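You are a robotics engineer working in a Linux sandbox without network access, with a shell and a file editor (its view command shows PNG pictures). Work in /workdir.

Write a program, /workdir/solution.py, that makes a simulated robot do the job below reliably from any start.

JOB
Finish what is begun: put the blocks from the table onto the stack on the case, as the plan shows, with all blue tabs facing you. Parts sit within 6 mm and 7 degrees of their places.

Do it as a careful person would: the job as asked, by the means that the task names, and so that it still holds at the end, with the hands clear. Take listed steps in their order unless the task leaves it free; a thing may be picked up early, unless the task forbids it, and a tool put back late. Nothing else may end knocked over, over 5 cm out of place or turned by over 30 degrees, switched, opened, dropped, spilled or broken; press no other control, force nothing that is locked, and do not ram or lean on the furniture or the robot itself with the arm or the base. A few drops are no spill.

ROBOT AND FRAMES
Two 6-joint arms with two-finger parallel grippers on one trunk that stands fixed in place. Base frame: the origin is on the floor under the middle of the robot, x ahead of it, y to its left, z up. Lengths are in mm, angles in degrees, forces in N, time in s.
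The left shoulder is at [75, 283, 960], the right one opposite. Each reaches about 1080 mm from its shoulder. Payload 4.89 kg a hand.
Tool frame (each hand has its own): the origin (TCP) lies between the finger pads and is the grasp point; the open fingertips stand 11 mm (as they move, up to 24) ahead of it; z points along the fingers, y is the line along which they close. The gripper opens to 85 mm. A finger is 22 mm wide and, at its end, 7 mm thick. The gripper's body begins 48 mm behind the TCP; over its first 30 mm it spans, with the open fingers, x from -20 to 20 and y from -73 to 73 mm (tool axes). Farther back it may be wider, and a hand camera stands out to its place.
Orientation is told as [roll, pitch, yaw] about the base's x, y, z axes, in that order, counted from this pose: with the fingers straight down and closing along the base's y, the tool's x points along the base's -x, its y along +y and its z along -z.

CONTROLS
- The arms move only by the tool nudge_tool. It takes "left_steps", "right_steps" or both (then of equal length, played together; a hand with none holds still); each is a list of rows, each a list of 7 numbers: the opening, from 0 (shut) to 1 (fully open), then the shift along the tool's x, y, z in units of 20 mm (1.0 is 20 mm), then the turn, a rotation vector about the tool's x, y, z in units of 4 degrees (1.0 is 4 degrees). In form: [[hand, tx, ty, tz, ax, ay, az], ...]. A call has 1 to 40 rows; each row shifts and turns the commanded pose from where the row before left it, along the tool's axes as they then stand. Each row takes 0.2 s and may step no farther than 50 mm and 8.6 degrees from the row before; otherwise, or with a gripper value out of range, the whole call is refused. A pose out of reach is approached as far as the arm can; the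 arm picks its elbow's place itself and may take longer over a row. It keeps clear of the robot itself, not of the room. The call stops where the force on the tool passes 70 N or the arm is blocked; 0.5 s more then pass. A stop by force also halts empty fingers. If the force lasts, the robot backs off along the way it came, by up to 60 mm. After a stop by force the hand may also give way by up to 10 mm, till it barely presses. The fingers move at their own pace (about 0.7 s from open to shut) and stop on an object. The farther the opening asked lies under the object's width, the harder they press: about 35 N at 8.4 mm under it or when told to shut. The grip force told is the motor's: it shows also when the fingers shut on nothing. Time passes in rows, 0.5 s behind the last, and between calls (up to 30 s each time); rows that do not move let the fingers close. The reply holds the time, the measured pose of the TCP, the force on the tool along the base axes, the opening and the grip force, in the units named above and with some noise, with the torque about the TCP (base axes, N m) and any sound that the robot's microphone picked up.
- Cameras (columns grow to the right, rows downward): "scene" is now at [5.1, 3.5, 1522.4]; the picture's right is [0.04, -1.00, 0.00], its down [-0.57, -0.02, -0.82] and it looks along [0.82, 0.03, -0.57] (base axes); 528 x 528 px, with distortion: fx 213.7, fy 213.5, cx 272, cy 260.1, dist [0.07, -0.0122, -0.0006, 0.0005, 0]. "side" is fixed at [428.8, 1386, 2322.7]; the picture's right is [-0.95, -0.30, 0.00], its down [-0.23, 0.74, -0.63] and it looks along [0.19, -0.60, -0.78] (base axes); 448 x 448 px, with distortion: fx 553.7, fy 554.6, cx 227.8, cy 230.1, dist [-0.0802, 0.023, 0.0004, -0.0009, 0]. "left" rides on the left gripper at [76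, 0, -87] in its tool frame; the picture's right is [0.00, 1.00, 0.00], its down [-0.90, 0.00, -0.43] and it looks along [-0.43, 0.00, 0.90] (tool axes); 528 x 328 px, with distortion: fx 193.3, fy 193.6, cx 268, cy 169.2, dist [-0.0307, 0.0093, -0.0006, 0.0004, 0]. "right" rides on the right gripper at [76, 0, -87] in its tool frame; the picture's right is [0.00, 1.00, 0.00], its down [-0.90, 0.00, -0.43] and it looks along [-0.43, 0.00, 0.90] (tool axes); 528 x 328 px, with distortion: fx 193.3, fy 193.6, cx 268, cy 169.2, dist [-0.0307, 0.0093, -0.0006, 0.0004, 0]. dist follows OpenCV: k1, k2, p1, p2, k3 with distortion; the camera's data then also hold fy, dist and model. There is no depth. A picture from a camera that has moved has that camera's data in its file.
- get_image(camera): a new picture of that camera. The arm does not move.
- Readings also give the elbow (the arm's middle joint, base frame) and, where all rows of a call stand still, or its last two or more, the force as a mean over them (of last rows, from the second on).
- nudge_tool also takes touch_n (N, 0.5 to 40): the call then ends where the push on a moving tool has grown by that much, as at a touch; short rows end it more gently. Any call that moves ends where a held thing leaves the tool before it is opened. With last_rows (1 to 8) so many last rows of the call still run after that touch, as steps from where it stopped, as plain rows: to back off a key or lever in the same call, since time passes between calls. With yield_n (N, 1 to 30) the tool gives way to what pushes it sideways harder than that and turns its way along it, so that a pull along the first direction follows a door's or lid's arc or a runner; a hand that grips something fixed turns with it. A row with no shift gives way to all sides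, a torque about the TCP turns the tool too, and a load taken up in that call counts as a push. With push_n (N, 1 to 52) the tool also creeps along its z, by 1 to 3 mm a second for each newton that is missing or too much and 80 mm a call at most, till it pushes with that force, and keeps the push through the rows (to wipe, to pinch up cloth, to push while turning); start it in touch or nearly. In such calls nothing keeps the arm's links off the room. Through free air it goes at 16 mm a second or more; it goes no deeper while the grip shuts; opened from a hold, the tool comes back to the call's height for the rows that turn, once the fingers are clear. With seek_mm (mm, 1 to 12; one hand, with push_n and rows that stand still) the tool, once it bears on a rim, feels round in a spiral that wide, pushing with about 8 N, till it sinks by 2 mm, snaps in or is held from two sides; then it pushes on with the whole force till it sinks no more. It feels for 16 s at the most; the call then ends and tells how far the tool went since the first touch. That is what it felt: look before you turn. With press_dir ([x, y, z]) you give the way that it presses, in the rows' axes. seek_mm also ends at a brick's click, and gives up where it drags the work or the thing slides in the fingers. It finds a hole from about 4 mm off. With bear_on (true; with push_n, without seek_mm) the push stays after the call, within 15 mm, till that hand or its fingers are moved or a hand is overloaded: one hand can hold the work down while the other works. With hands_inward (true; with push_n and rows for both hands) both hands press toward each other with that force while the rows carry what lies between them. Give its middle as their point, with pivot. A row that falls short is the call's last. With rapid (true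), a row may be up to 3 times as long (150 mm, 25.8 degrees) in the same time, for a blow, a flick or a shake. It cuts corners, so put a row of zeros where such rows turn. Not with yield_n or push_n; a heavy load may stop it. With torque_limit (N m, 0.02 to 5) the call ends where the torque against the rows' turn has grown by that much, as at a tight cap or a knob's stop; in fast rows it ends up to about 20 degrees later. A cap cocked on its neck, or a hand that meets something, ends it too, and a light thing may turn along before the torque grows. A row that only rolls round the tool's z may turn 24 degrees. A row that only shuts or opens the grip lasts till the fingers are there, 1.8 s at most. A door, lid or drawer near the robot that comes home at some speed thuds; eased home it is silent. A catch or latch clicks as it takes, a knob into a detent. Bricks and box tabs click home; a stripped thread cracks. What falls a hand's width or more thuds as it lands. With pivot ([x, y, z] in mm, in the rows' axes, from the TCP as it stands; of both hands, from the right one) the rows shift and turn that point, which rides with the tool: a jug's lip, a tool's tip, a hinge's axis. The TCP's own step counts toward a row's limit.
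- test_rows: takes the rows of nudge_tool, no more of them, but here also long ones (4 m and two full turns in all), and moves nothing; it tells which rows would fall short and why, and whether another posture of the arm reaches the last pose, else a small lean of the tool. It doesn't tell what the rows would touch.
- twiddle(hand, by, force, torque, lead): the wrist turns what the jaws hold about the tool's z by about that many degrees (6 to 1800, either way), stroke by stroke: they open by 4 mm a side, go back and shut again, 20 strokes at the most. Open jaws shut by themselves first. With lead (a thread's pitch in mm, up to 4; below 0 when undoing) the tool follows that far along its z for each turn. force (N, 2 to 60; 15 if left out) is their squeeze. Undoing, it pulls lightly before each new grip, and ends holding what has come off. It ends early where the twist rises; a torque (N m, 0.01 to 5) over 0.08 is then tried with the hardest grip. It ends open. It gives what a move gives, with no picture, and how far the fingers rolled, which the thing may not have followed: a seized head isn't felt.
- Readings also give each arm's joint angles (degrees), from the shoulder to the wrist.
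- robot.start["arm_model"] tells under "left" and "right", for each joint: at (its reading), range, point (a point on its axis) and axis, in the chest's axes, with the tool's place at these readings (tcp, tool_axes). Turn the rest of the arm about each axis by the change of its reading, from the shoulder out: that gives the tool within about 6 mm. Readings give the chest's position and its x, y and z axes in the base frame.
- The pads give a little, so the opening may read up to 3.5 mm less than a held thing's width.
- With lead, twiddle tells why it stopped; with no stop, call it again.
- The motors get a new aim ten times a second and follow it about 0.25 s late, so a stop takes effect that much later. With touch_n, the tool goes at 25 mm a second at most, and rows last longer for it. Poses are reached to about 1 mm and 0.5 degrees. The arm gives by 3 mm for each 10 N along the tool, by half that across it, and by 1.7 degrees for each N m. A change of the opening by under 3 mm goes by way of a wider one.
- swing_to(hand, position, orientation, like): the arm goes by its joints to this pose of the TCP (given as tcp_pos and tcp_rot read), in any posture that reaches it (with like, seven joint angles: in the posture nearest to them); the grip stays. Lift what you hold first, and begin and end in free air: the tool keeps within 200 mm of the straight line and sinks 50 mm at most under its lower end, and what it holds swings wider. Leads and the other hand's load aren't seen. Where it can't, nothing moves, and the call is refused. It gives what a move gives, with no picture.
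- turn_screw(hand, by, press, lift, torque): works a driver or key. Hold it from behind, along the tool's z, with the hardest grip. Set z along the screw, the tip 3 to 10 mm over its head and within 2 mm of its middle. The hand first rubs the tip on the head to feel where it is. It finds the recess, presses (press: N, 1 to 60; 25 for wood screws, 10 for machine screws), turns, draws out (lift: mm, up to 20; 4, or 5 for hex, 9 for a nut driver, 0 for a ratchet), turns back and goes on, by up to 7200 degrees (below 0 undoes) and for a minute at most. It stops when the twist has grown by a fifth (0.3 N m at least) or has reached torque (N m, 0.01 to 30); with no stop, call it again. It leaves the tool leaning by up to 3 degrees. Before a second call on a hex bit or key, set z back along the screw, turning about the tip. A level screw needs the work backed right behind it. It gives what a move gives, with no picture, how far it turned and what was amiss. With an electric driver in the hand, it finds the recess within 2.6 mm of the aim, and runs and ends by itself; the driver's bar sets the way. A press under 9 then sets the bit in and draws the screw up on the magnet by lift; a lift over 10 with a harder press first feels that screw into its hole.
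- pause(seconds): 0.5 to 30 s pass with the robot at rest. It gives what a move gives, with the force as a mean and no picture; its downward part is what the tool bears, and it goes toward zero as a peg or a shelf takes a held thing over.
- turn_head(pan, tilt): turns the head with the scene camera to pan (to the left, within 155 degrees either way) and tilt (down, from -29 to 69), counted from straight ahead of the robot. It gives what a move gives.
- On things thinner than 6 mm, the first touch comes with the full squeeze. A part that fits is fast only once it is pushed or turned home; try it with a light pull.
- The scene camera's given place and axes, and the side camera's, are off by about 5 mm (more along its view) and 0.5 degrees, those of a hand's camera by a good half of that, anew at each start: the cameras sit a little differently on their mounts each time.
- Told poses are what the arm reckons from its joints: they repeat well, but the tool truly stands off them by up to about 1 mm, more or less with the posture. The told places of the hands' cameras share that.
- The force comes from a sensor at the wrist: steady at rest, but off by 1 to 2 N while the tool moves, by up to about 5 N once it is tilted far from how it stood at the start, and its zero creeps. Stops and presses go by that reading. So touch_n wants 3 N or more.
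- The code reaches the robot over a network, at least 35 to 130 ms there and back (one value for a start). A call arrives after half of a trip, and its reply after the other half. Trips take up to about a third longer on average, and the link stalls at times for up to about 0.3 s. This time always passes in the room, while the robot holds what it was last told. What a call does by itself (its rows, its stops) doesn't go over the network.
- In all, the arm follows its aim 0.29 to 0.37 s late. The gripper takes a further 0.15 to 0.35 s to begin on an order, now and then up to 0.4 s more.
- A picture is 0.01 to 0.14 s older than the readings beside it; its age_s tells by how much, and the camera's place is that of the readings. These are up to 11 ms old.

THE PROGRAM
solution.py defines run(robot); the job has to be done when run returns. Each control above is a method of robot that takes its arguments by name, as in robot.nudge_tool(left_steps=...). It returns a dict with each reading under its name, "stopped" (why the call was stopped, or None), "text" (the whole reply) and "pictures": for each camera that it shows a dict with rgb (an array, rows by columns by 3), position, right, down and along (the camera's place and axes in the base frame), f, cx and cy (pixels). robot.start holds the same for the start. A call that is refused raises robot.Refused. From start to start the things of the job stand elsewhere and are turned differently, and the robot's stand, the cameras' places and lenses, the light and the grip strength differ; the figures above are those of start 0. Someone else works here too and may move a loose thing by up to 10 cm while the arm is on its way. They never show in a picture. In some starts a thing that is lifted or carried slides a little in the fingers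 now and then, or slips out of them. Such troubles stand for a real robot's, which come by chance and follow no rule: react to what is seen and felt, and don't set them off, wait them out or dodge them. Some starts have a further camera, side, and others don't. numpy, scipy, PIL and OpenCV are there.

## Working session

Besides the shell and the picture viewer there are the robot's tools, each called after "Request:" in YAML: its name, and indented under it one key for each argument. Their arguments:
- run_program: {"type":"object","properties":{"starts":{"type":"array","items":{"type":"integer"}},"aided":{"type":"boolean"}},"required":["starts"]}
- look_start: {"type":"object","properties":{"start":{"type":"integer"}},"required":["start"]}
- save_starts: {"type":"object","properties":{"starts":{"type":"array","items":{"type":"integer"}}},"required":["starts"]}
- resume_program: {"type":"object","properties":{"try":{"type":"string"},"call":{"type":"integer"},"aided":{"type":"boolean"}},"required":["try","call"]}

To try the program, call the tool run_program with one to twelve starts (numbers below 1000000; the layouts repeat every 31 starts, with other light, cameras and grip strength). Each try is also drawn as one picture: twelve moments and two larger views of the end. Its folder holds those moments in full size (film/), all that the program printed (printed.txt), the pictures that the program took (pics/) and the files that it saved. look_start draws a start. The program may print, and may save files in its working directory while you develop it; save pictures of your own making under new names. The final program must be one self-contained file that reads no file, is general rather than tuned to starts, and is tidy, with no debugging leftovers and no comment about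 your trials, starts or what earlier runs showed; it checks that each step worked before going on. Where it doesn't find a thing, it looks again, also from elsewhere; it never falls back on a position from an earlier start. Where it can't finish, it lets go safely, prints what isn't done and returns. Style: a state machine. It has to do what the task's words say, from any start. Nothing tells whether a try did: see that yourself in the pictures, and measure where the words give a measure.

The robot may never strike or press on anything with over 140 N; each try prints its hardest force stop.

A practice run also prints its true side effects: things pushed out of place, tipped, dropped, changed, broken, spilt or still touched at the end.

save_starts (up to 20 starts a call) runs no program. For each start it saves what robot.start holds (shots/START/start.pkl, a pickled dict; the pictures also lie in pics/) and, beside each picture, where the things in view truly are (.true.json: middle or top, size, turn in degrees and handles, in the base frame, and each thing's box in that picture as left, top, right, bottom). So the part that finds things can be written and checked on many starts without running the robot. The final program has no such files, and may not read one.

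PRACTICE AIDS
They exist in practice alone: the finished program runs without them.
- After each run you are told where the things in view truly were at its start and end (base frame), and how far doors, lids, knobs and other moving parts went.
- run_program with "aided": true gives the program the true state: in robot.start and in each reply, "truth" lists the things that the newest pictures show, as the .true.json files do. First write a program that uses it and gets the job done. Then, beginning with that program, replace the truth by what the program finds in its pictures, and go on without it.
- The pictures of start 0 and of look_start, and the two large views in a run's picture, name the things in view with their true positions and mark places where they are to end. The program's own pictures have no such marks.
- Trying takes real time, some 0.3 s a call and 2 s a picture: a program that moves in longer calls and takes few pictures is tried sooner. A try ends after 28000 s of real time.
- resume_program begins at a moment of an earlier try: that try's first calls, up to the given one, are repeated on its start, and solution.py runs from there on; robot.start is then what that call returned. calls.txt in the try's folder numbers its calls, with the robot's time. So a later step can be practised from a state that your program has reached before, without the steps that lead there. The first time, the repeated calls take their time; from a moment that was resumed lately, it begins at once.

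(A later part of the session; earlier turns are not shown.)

Request:
run_program:
  starts: [961010,961011,961012,961013,961014,961015,961016,961017,961019,961020,961021,961022]

```text
start 961010: the program ran to its end; ended at 736 s after 491 calls; force stops 0; side effects: none; picture: runs/040_start961010/film.png
truly, at the start (base frame, mm): square block middle [843.0, -113.0, 857.0], turned -90.0 degrees; l-shaped block middle [843.0, -19.0, 857.0], turned -90.0 degrees; l-shaped block middle [844.0, 93.0, 857.0], turned -90.0 degrees; zigzag block middle [950.0, 503.0, 765.0], turned -178.0 degrees; zigzag block middle [927.0, 271.0, 765.0], turned 81.0 degrees; t-shaped block middle [740.0, 310.0, 765.0], turned -68.0 degrees; l-shaped block middle [739.0, 492.0, 765.0], turned 51.0 degrees; t-shaped block middle [940.0, -366.0, 765.0], turned -15.0 degrees; l-shaped block middle [1032.0, -202.0, 765.0], turned -158.0 degrees; straight block middle [803.0, -336.0, 765.0], turned 51.0 degrees; small aluminium case middle [843.0, 0.0, 780.0], turned -90.0 degrees
truly, at the end (base frame, mm): square block middle [843.0, -113.0, 857.0], turned -90.0 degrees; l-shaped block middle [844.0, -18.0, 857.0], turned -89.0 degrees; l-shaped block middle [844.0, 94.0, 857.0], turned -90.0 degrees; zigzag block middle [844.0, 77.0, 913.0], turned -91.0 degrees; zigzag block middle [844.0, 1.0, 913.0], turned -89.0 degrees; t-shaped block middle [844.0, -76.0, 913.0], turned -90.0 degrees; l-shaped block middle [844.0, 114.0, 913.0], turned -91.0 degrees; t-shaped block middle [842.0, -114.0, 950.0], turned -90.0 degrees; l-shaped block middle [844.0, -56.0, 968.0], turned -90.0 degrees; straight block middle [845.0, 76.0, 987.0], turned -90.0 degrees
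the white block of column 6, row 3 has slid in the fingers
the white block of column 6, row 3 has slid in the fingers
the yellow block of column 2, row 3 has slid in the fingers
The stack stands as the plan shows.

start 961011: the program ran to its end; ended at 611 s after 419 calls; force stops 0; side effects: none; picture: runs/040_start961011/film.png
truly, at the start (base frame, mm): square block middle [793.0, -113.0, 857.0], turned -90.0 degrees; l-shaped block middle [793.0, -19.0, 857.0], turned -90.0 degrees; l-shaped block middle [794.0, 93.0, 857.0], turned -90.0 degrees; zigzag block middle [705.0, 357.0, 765.0], turned 72.0 degrees; zigzag block middle [854.0, 283.0, 765.0], turned -81.0 degrees; t-shaped block middle [689.0, 517.0, 765.0], turned 72.0 degrees; l-shaped block middle [847.0, 489.0, 765.0], turned 167.0 degrees; t-shaped block middle [981.0, -179.0, 765.0], turned -129.0 degrees; l-shaped block middle [829.0, -443.0, 765.0], turned 28.0 degrees; straight block middle [670.0, -360.0, 765.0], turned -69.0 degrees; small aluminium case middle [793.0, 0.0, 780.0], turned -90.0 degrees
truly, at the end (base frame, mm): square block middle [794.0, -113.0, 857.0], turned -90.0 degrees; l-shaped block middle [794.0, -19.0, 857.0], turned -90.0 degrees; l-shaped block middle [794.0, 93.0, 857.0], turned -90.0 degrees; zigzag block middle [795.0, 76.0, 913.0], turned -91.0 degrees; zigzag block middle [794.0, 1.0, 913.0], turned -90.0 degrees; t-shaped block middle [793.0, -76.0, 913.0], turned -91.0 degrees; l-shaped block middle [794.0, 115.0, 913.0], turned -90.0 degrees; t-shaped block middle [792.0, -114.0, 950.0], turned -90.0 degrees; l-shaped block middle [794.0, -57.0, 968.0], turned -91.0 degrees; straight block middle [796.0, 75.0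, 987.0], turned -90.0 degrees
The stack stands as the plan shows.

start 961012: the program ran to its end; ended at 583 s after 380 calls; force stops 0; side effects: none; picture: runs/040_start961012/film.png
truly, at the start (base frame, mm): square block middle [793.0, -213.0, 857.0], turned -90.0 degrees; l-shaped block middle [793.0, -119.0, 857.0], turned -90.0 degrees; l-shaped block middle [793.0, -7.0, 857.0], turned -90.0 degrees; zigzag block middle [699.0, 159.0, 765.0], turned -77.0 degrees; zigzag block middle [863.0, 174.0, 765.0], turned -61.0 degrees; t-shaped block middle [699.0, 289.0, 765.0], turned -90.0 degrees; l-shaped block middle [863.0, 397.0, 765.0], turned -77.0 degrees; t-shaped block middle [761.0, -379.0, 765.0], turned 99.0 degrees; l-shaped block middle [887.0, -560.0, 765.0], turned -20.0 degrees; straight block middle [690.0, -564.0, 765.0], turned -153.0 degrees; small aluminium case middle [793.0, -100.0, 780.0], turned -90.0 degrees
truly, at the end (base frame, mm): square block middle [794.0, -213.0, 857.0], turned -90.0 degrees; l-shaped block middle [794.0, -118.0, 857.0], turned -90.0 degrees; l-shaped block middle [794.0, -6.0, 857.0], turned -90.0 degrees; zigzag block middle [793.0, -23.0, 913.0], turned -90.0 degrees; zigzag block middle [794.0, -100.0, 913.0], turned -89.0 degrees; t-shaped block middle [793.0, -176.0, 913.0], turned -90.0 degrees; l-shaped block middle [794.0, 14.0, 913.0], turned -89.0 degrees; t-shaped block middle [791.0, -213.0, 950.0], turned -89.0 degrees; l-shaped block middle [793.0, -156.0, 968.0], turned -89.0 degrees; straight block middle [795.0, -25.0, 987.0], turned -89.0 degrees
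The stack stands as the plan shows.

start 961013: the program ran to its end; ended at 684 s after 461 calls; force stops 0; side effects: none; picture: runs/040_start961013/film.png
truly, at the start (base frame, mm): square block middle [793.0, -63.0, 857.0], turned -90.0 degrees; l-shaped block middle [794.0, 31.0, 857.0], turned -90.0 degrees; l-shaped block middle [794.0, 143.0, 857.0], turned -90.0 degrees; zigzag block middle [704.0, 358.0, 765.0], turned -28.0 degrees; zigzag block middle [891.0, 410.0, 765.0], turned 140.0 degrees; t-shaped block middle [659.0, 513.0, 765.0], turned 163.0 degrees; l-shaped block middle [873.0, 574.0, 765.0], turned -156.0 degrees; t-shaped block middle [774.0, -310.0, 765.0], turned 180.0 degrees; l-shaped block middle [944.0, -310.0, 765.0], turned -42.0 degrees; straight block middle [668.0, -281.0, 765.0], turned -58.0 degrees; small aluminium case middle [793.0, 50.0, 780.0], turned -90.0 degrees
truly, at the end (base frame, mm): square block middle [794.0, -65.0, 857.0], turned -91.0 degrees; l-shaped block middle [794.0, 31.0, 857.0], turned -90.0 degrees; l-shaped block middle [794.0, 143.0, 857.0], turned -90.0 degrees; zigzag block middle [793.0, 125.0, 913.0], turned -90.0 degrees; zigzag block middle [794.0, 51.0, 913.0], turned -89.0 degrees; t-shaped block middle [795.0, -26.0, 913.0], turned -90.0 degrees; l-shaped block middle [794.0, 164.0, 913.0], turned -90.0 degrees; t-shaped block middle [792.0, -67.0, 950.0], turned -89.0 degrees; l-shaped block middle [793.0, -8.0, 968.0], turned -89.0 degrees; straight block middle [795.0, 124.0, 987.0], turned -92.0 degrees
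the pink block of column 1, row 3 has slid in the fingers
The stack stands as the plan shows.

start 961014: the program ran to its end; ended at 613 s after 419 calls; force stops 0; side effects: none; picture: runs/040_start961014/film.png
truly, at the start (base frame, mm): square block middle [793.0, -63.0, 857.0], turned -90.0 degrees; l-shaped block middle [794.0, 31.0, 857.0], turned -90.0 degrees; l-shaped block middle [794.0, 143.0, 857.0], turned -90.0 degrees; zigzag block middle [890.0, 552.0, 765.0], turned 106.0 degrees; zigzag block middle [932.0, 320.0, 765.0], turned 2.0 degrees; t-shaped block middle [740.0, 574.0, 765.0], turned -49.0 degrees; l-shaped block middle [819.0, 439.0, 765.0], turned -98.0 degrees; t-shaped block middle [771.0, -290.0, 765.0], turned -14.0 degrees; l-shaped block middle [1003.0, -273.0, 765.0], turned -49.0 degrees; straight block middle [663.0, -282.0, 765.0], turned -92.0 degrees; small aluminium case middle [793.0, 50.0, 780.0], turned -90.0 degrees
truly, at the end (base frame, mm): square block middle [794.0, -63.0, 857.0], turned -90.0 degrees; l-shaped block middle [794.0, 32.0, 857.0], turned -90.0 degrees; l-shaped block middle [794.0, 144.0, 857.0], turned -90.0 degrees; zigzag block middle [794.0, 126.0, 913.0], turned -91.0 degrees; zigzag block middle [793.0, 51.0, 913.0], turned -89.0 degrees; t-shaped block middle [794.0, -26.0, 913.0], turned -90.0 degrees; l-shaped block middle [793.0, 164.0, 913.0], turned -91.0 degrees; t-shaped block middle [791.0, -63.0, 950.0], turned -89.0 degrees; l-shaped block middle [793.0, -7.0, 968.0], turned -89.0 degrees; straight block middle [797.0, 125.0, 987.0], turned -90.0 degrees
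The stack stands as the plan shows.

start 961015: the program ran to its end; ended at 711 s after 468 calls; force stops 0; side effects: none; picture: runs/040_start961015/film.png
truly, at the start (base frame, mm): square block middle [793.0, -63.0, 857.0], turned -90.0 degrees; l-shaped block middle [794.0, 31.0, 857.0], turned -90.0 degrees; l-shaped block middle [794.0, 143.0, 857.0], turned -90.0 degrees; zigzag block middle [695.0, 309.0, 765.0], turned -110.0 degrees; zigzag block middle [937.0, 342.0, 765.0], turned -25.0 degrees; t-shaped block middle [746.0, 515.0, 765.0], turned -30.0 degrees; l-shaped block middle [894.0, 518.0, 765.0], turned 99.0 degrees; t-shaped block middle [811.0, -268.0, 765.0], turned -160.0 degrees; l-shaped block middle [989.0, -13.0, 765.0], turned 27.0 degrees; straight block middle [634.0, -51.0, 765.0], turned -71.0 degrees; small aluminium case middle [793.0, 50.0, 780.0], turned -90.0 degrees
truly, at the end (base frame, mm): square block middle [794.0, -63.0, 857.0], turned -90.0 degrees; l-shaped block middle [794.0, 33.0, 857.0], turned -90.0 degrees; l-shaped block middle [794.0, 144.0, 857.0], turned -90.0 degrees; zigzag block middle [795.0, 127.0, 913.0], turned -90.0 degrees; zigzag block middle [792.0, 52.0, 913.0], turned -89.0 degrees; t-shaped block middle [793.0, -25.0, 913.0], turned -90.0 degrees; l-shaped block middle [795.0, 165.0, 913.0], turned -90.0 degrees; t-shaped block middle [790.0, -63.0, 950.0], turned -90.0 degrees; l-shaped block middle [794.0, -6.0, 968.0], turned -90.0 degrees; straight block middle [794.0, 126.0, 987.0], turned -90.0 degrees
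the red block of column 6, row 5 has slid in the fingers
The stack stands as the plan shows.

start 961016: the program ran to its end; ended at 655 s after 413 calls; force stops 0; side effects: none; picture: runs/040_start961016/film.png
truly, at the start (base frame, mm): square block middle [843.0, -163.0, 857.0], turned -90.0 degrees; l-shaped block middle [843.0, -69.0, 857.0], turned -90.0 degrees; l-shaped block middle [843.0, 44.0, 857.0], turned -90.0 degrees; zigzag block middle [732.0, 224.0, 765.0], turned 23.0 degrees; zigzag block middle [870.0, 255.0, 765.0], turned -91.0 degrees; t-shaped block middle [776.0, 429.0, 765.0], turned 162.0 degrees; l-shaped block middle [929.0, 449.0, 765.0], turned 127.0 degrees; t-shaped block middle [1072.0, -185.0, 765.0], turned -103.0 degrees; l-shaped block middle [903.0, -400.0, 765.0], turned 94.0 degrees; straight block middle [782.0, -417.0, 765.0], turned -61.0 degrees
truly, at the end (base frame, mm): square block middle [844.0, -163.0, 857.0], turned -90.0 degrees; l-shaped block middle [844.0, -68.0, 857.0], turned -89.0 degrees; l-shaped block middle [844.0, 44.0, 857.0], turned -90.0 degrees; zigzag block middle [843.0, 27.0, 913.0], turned -90.0 degrees; zigzag block middle [842.0, -48.0, 913.0], turned -89.0 degrees; t-shaped block middle [844.0, -126.0, 913.0], turned -90.0 degrees; l-shaped block middle [844.0, 65.0, 913.0], turned -90.0 degrees; t-shaped block middle [843.0, -164.0, 950.0], turned -90.0 degrees; l-shaped block middle [844.0, -105.0, 968.0], turned -90.0 degrees; straight block middle [845.0, 26.0, 987.0], turned -90.0 degrees
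The stack stands as the plan shows.

start 961017: the program ran to its end; ended at 640 s after 418 calls; force stops 0; side effects: none; picture: runs/040_start961017/film.png
truly, at the start (base frame, mm): square block middle [793.0, -163.0, 857.0], turned -90.0 degrees; l-shaped block middle [793.0, -69.0, 857.0], turned -90.0 degrees; l-shaped block middle [794.0, 43.0, 857.0], turned -90.0 degrees; zigzag block middle [712.0, 196.0, 765.0], turned -91.0 degrees; zigzag block middle [879.0, 236.0, 765.0], turned -25.0 degrees; t-shaped block middle [729.0, 380.0, 765.0], turned 4.0 degrees; l-shaped block middle [871.0, 409.0, 765.0], turned 111.0 degrees; t-shaped block middle [955.0, -331.0, 765.0], turned 13.0 degrees; l-shaped block middle [788.0, -400.0, 765.0], turned -19.0 degrees; straight block middle [639.0, -301.0, 765.0], turned -77.0 degrees; small aluminium case middle [793.0, -50.0, 780.0], turned -90.0 degrees
truly, at the end (base frame, mm): square block middle [793.0, -164.0, 857.0], turned -90.0 degrees; l-shaped block middle [794.0, -68.0, 857.0], turned -90.0 degrees; l-shaped block middle [794.0, 43.0, 857.0], turned -90.0 degrees; zigzag block middle [794.0, 26.0, 913.0], turned -90.0 degrees; zigzag block middle [794.0, -49.0, 913.0], turned -90.0 degrees; t-shaped block middle [794.0, -126.0, 913.0], turned -90.0 degrees; l-shaped block middle [793.0, 63.0, 913.0], turned -90.0 degrees; t-shaped block middle [791.0, -164.0, 950.0], turned -89.0 degrees; l-shaped block middle [793.0, -106.0, 968.0], turned -89.0 degrees; straight block middle [795.0, 25.0, 987.0], turned -90.0 degrees
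The stack stands as the plan shows.

start 961019: the program ran to its end; ended at 667 s after 418 calls; force stops 0; side effects: none; picture: runs/040_start961019/film.png
truly, at the start (base frame, mm): square block middle [843.0, -163.0, 857.0], turned -90.0 degrees; l-shaped block middle [843.0, -69.0, 857.0], turned -90.0 degrees; l-shaped block middle [844.0, 43.0, 857.0], turned -90.0 degrees; zigzag block middle [763.0, 264.0, 765.0], turned 0.0 degrees; zigzag block middle [952.0, 242.0, 765.0], turned 141.0 degrees; t-shaped block middle [795.0, 405.0, 765.0], turned 96.0 degrees; l-shaped block middle [978.0, 396.0, 765.0], turned -20.0 degrees; t-shaped block middle [805.0, -353.0, 765.0], turned -29.0 degrees; l-shaped block middle [1029.0, -398.0, 765.0], turned -105.0 degrees; straight block middle [682.0, -374.0, 765.0], turned 90.0 degrees; small aluminium case middle [843.0, -50.0, 780.0], turned -90.0 degrees
truly, at the end (base frame, mm): square block middle [844.0, -163.0, 857.0], turned -90.0 degrees; l-shaped block middle [844.0, -68.0, 857.0], turned -90.0 degrees; l-shaped block middle [844.0, 43.0, 857.0], turned -90.0 degrees; zigzag block middle [844.0, 26.0, 913.0], turned -90.0 degrees; zigzag block middle [844.0, -49.0, 913.0], turned -89.0 degrees; t-shaped block middle [844.0, -126.0, 913.0], turned -90.0 degrees; l-shaped block middle [844.0, 63.0, 913.0], turned -90.0 degrees; t-shaped block middle [841.0, -163.0, 950.0], turned -89.0 degrees; l-shaped block middle [844.0, -106.0, 968.0], turned -89.0 degrees; straight block middle [848.0, 26.0, 987.0], turned -89.0 degrees
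The stack stands as the plan shows.

start 961020: the program ran to its end; ended at 641 s after 438 calls; force stops 0; side effects: none; picture: runs/040_start961020/film.png
truly, at the start (base frame, mm): square block middle [843.0, -63.0, 857.0], turned -90.0 degrees; l-shaped block middle [844.0, 31.0, 857.0], turned -90.0 degrees; l-shaped block middle [844.0, 143.0, 857.0], turned -90.0 degrees; zigzag block middle [740.0, 309.0, 765.0], turned -86.0 degrees; zigzag block middle [945.0, 312.0, 765.0], turned -109.0 degrees; t-shaped block middle [743.0, 450.0, 765.0], turned -106.0 degrees; l-shaped block middle [902.0, 491.0, 765.0], turned -119.0 degrees; t-shaped block middle [834.0, -281.0, 765.0], turned -89.0 degrees; l-shaped block middle [1041.0, -239.0, 765.0], turned -73.0 degrees; straight block middle [1001.0, -364.0, 765.0], turned 171.0 degrees; small aluminium case middle [843.0, 50.0, 780.0], turned -90.0 degrees
truly, at the end (base frame, mm): square block middle [844.0, -63.0, 857.0], turned -90.0 degrees; l-shaped block middle [844.0, 32.0, 857.0], turned -89.0 degrees; l-shaped block middle [844.0, 144.0, 857.0], turned -90.0 degrees; zigzag block middle [843.0, 127.0, 913.0], turned -90.0 degrees; zigzag block middle [843.0, 52.0, 913.0], turned -89.0 degrees; t-shaped block middle [844.0, -25.0, 913.0], turned -89.0 degrees; l-shaped block middle [845.0, 164.0, 913.0], turned -89.0 degrees; t-shaped block middle [843.0, -62.0, 950.0], turned -89.0 degrees; l-shaped block middle [843.0, -6.0, 968.0], turned -89.0 degrees; straight block middle [844.0, 125.0, 987.0], turned -90.0 degrees
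The stack stands as the plan shows.

start 961021: the program ran to its end; ended at 701 s after 449 calls; force stops 0; side effects: none; picture: runs/040_start961021/film.png
truly, at the start (base frame, mm): square block middle [793.0, -63.0, 857.0], turned -90.0 degrees; l-shaped block middle [794.0, 31.0, 857.0], turned -90.0 degrees; l-shaped block middle [794.0, 143.0, 857.0], turned -90.0 degrees; zigzag block middle [738.0, 324.0, 765.0], turned 37.0 degrees; zigzag block middle [899.0, 384.0, 765.0], turned -32.0 degrees; t-shaped block middle [680.0, 580.0, 765.0], turned 155.0 degrees; l-shaped block middle [914.0, 544.0, 765.0], turned 177.0 degrees; t-shaped block middle [821.0, -286.0, 765.0], turned -14.0 degrees; l-shaped block middle [1035.0, -247.0, 765.0], turned 130.0 degrees; straight block middle [649.0, -138.0, 765.0], turned -88.0 degrees; small aluminium case middle [793.0, 50.0, 780.0], turned -90.0 degrees
truly, at the end (base frame, mm): square block middle [794.0, -64.0, 857.0], turned -90.0 degrees; l-shaped block middle [794.0, 32.0, 857.0], turned -90.0 degrees; l-shaped block middle [794.0, 144.0, 857.0], turned -90.0 degrees; zigzag block middle [794.0, 126.0, 913.0], turned -91.0 degrees; zigzag block middle [792.0, 51.0, 913.0], turned -90.0 degrees; t-shaped block middle [795.0, -27.0, 913.0], turned -90.0 degrees; l-shaped block middle [796.0, 164.0, 913.0], turned -90.0 degrees; t-shaped block middle [792.0, -65.0, 950.0], turned -90.0 degrees; l-shaped block middle [793.0, -7.0, 968.0], turned -90.0 degrees; straight block middle [795.0, 124.0, 987.0], turned -91.0 degrees
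The stack stands as the plan shows.

start 961022: the program ran to its end; ended at 652 s after 445 calls; force stops 0; side effects: none; picture: runs/040_start961022/film.png
truly, at the start (base frame, mm): square block middle [793.0, -213.0, 857.0], turned -90.0 degrees; l-shaped block middle [793.0, -119.0, 857.0], turned -90.0 degrees; l-shaped block middle [793.0, -7.0, 857.0], turned -90.0 degrees; zigzag block middle [755.0, 181.0, 765.0], turned 111.0 degrees; zigzag block middle [940.0, 182.0, 765.0], turned 42.0 degrees; t-shaped block middle [739.0, 326.0, 765.0], turned 96.0 degrees; l-shaped block middle [933.0, 388.0, 765.0], turned -46.0 degrees; t-shaped block middle [872.0, -346.0, 765.0], turned -89.0 degrees; l-shaped block middle [769.0, -473.0, 765.0], turned -105.0 degrees; straight block middle [1032.0, -423.0, 765.0], turned -117.0 degrees; small aluminium case middle [793.0, -100.0, 780.0], turned -90.0 degrees
truly, at the end (base frame, mm): square block middle [793.0, -213.0, 857.0], turned -90.0 degrees; l-shaped block middle [793.0, -118.0, 857.0], turned -90.0 degrees; l-shaped block middle [794.0, -6.0, 857.0], turned -90.0 degrees; zigzag block middle [794.0, -24.0, 913.0], turned -90.0 degrees; zigzag block middle [793.0, -99.0, 913.0], turned -90.0 degrees; t-shaped block middle [793.0, -175.0, 913.0], turned -90.0 degrees; l-shaped block middle [794.0, 13.0, 913.0], turned -90.0 degrees; t-shaped block middle [792.0, -214.0, 950.0], turned -89.0 degrees; l-shaped block middle [793.0, -155.0, 968.0], turned -89.0 degrees; straight block middle [796.0, -25.0, 987.0], turned -90.0 degrees
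The stack stands as the plan shows.
```

```bash
cd /workdir; cmp solution.py dev/final_040.py && echo same; python - <<'E'
import sys; sys.path.insert(0,'dev'); from err import err
err(10,843,0,'843 -113 844 -18 844 94 844 77 844 1 844 -76 844 114 842 -114 844 -56 845 76')
err(11,793,0,'794 -113 794 -19 794 93 795 76 794 1 793 -76 794 115 792 -114 794 -57 796 75')
err(12,793,-100,'794 -213 794 -118 794 -6 793 -23 794 -100 793 -176 794 14 791 -213 793 -156 795 -25')
err(13,793,50,'794 -65 794 31 794 143 793 125 794 51 795 -26 794 164 792 -67 793 -8 795 124')
err(14,793,50,'794 -63 794 32 794 144 794 126 793 51 794 -26 793 164 791 -63 793 -7 797 125')
err(15,793,50,'794 -63 794 33 794 144 795 127 792 52 793 -25 795 165 790 -63 794 -6 794 126')
err(16,843,-50,'844 -163 844 -68 844 44 843 27 842 -48 844 -126 844 65 843 -164 844 -105 845 26')
err(17,793,-50,'793 -164 794 -68 794 43 794 26 794 -49 794 -126 793 63 791 -164 793 -106 795 25')
err(19,843,-50,'844 -163 844 -68 844 43 844 26 844 -49 844 -126 844 63 841 -163 844 -106 848 26')
err(20,843,50,'844 -63 844 32 844 144 843 127 843 52 844 -25 845 164 843 -62 843 -6 844 125')
err(21,793,50,'794 -64 794 32 794 144 794 126 792 51 795 -27 796 164 792 -65 793 -7 795 124')
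err(22,793,-100,'793 -213 793 -118 794 -6 794 -24 793 -99 793 -175 794 13 792 -214 793 -155 796 -25')
import glob,cv2,numpy as np
ims=[cv2.rotate(cv2.imread(sorted(glob.glob(d+'/pics/*.png'))[-2]),cv2.ROTATE_180)[90:,60:470] for d in sorted(glob.glob('runs/040_*'))]
cv2.imwrite('view/end040.png',np.vstack([np.hstack(ims[i:i+4]) for i in (0,4,8)]))
E
grep -n '#' solution.py | grep -iv -- '-----' | grep -i 'trial\|start \|earlier run\|debug\|try ' ; rm -rf __pycache__
```

```text
same
10 worst 2.1 mm, block 7
11 worst 2.5 mm, block 6
12 worst 2.5 mm, block 7
13 worst 4.7 mm, block 7
14 worst 3.5 mm, block 9
15 worst 3.5 mm, block 7
16 worst 2.5 mm, block 6
17 worst 2.9 mm, block 7
19 worst 4.6 mm, block 9
20 worst 2.1 mm, block 6
21 worst 2.9 mm, block 6
22 worst 2.5 mm, block 9
```

View /workdir/view/end040.png

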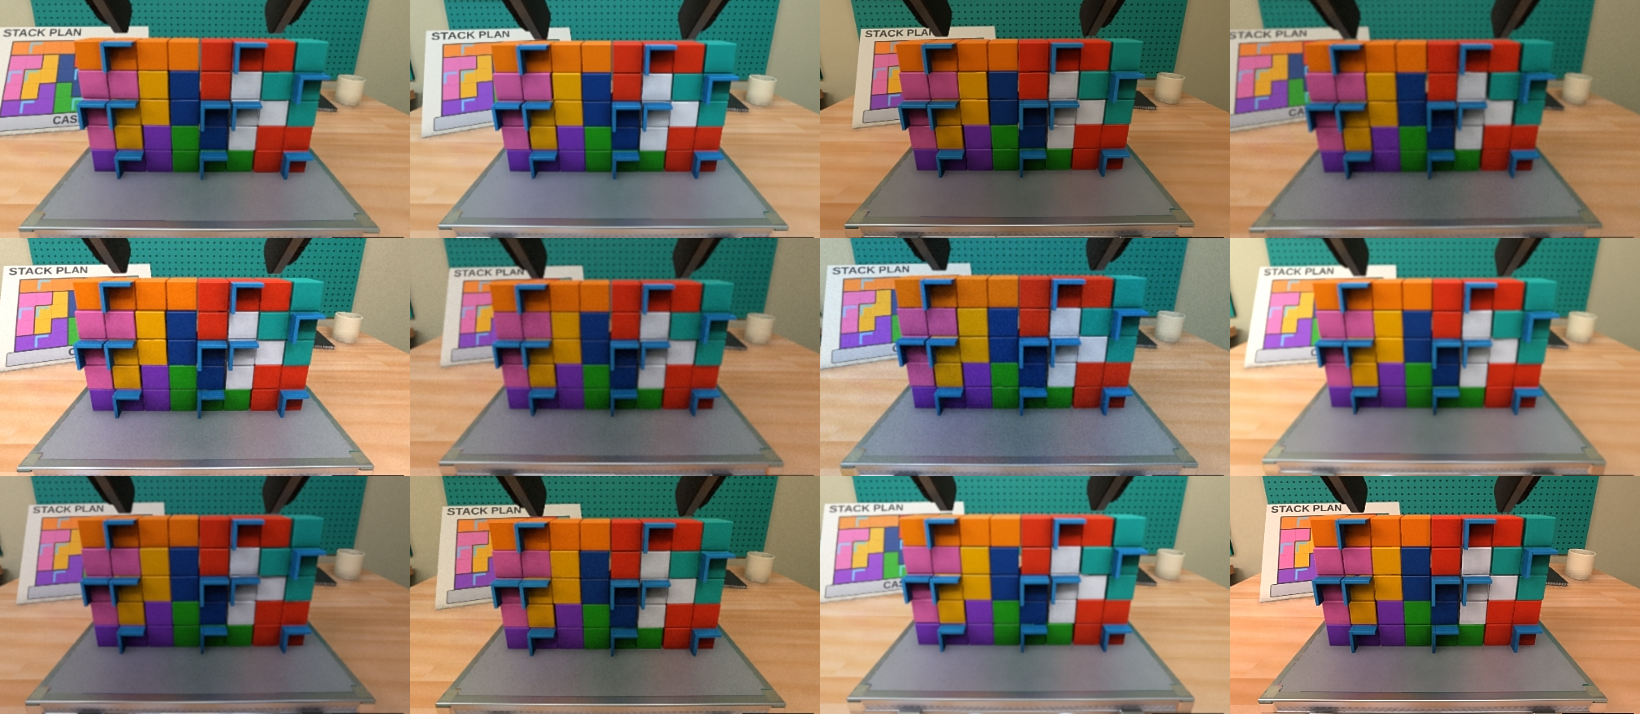

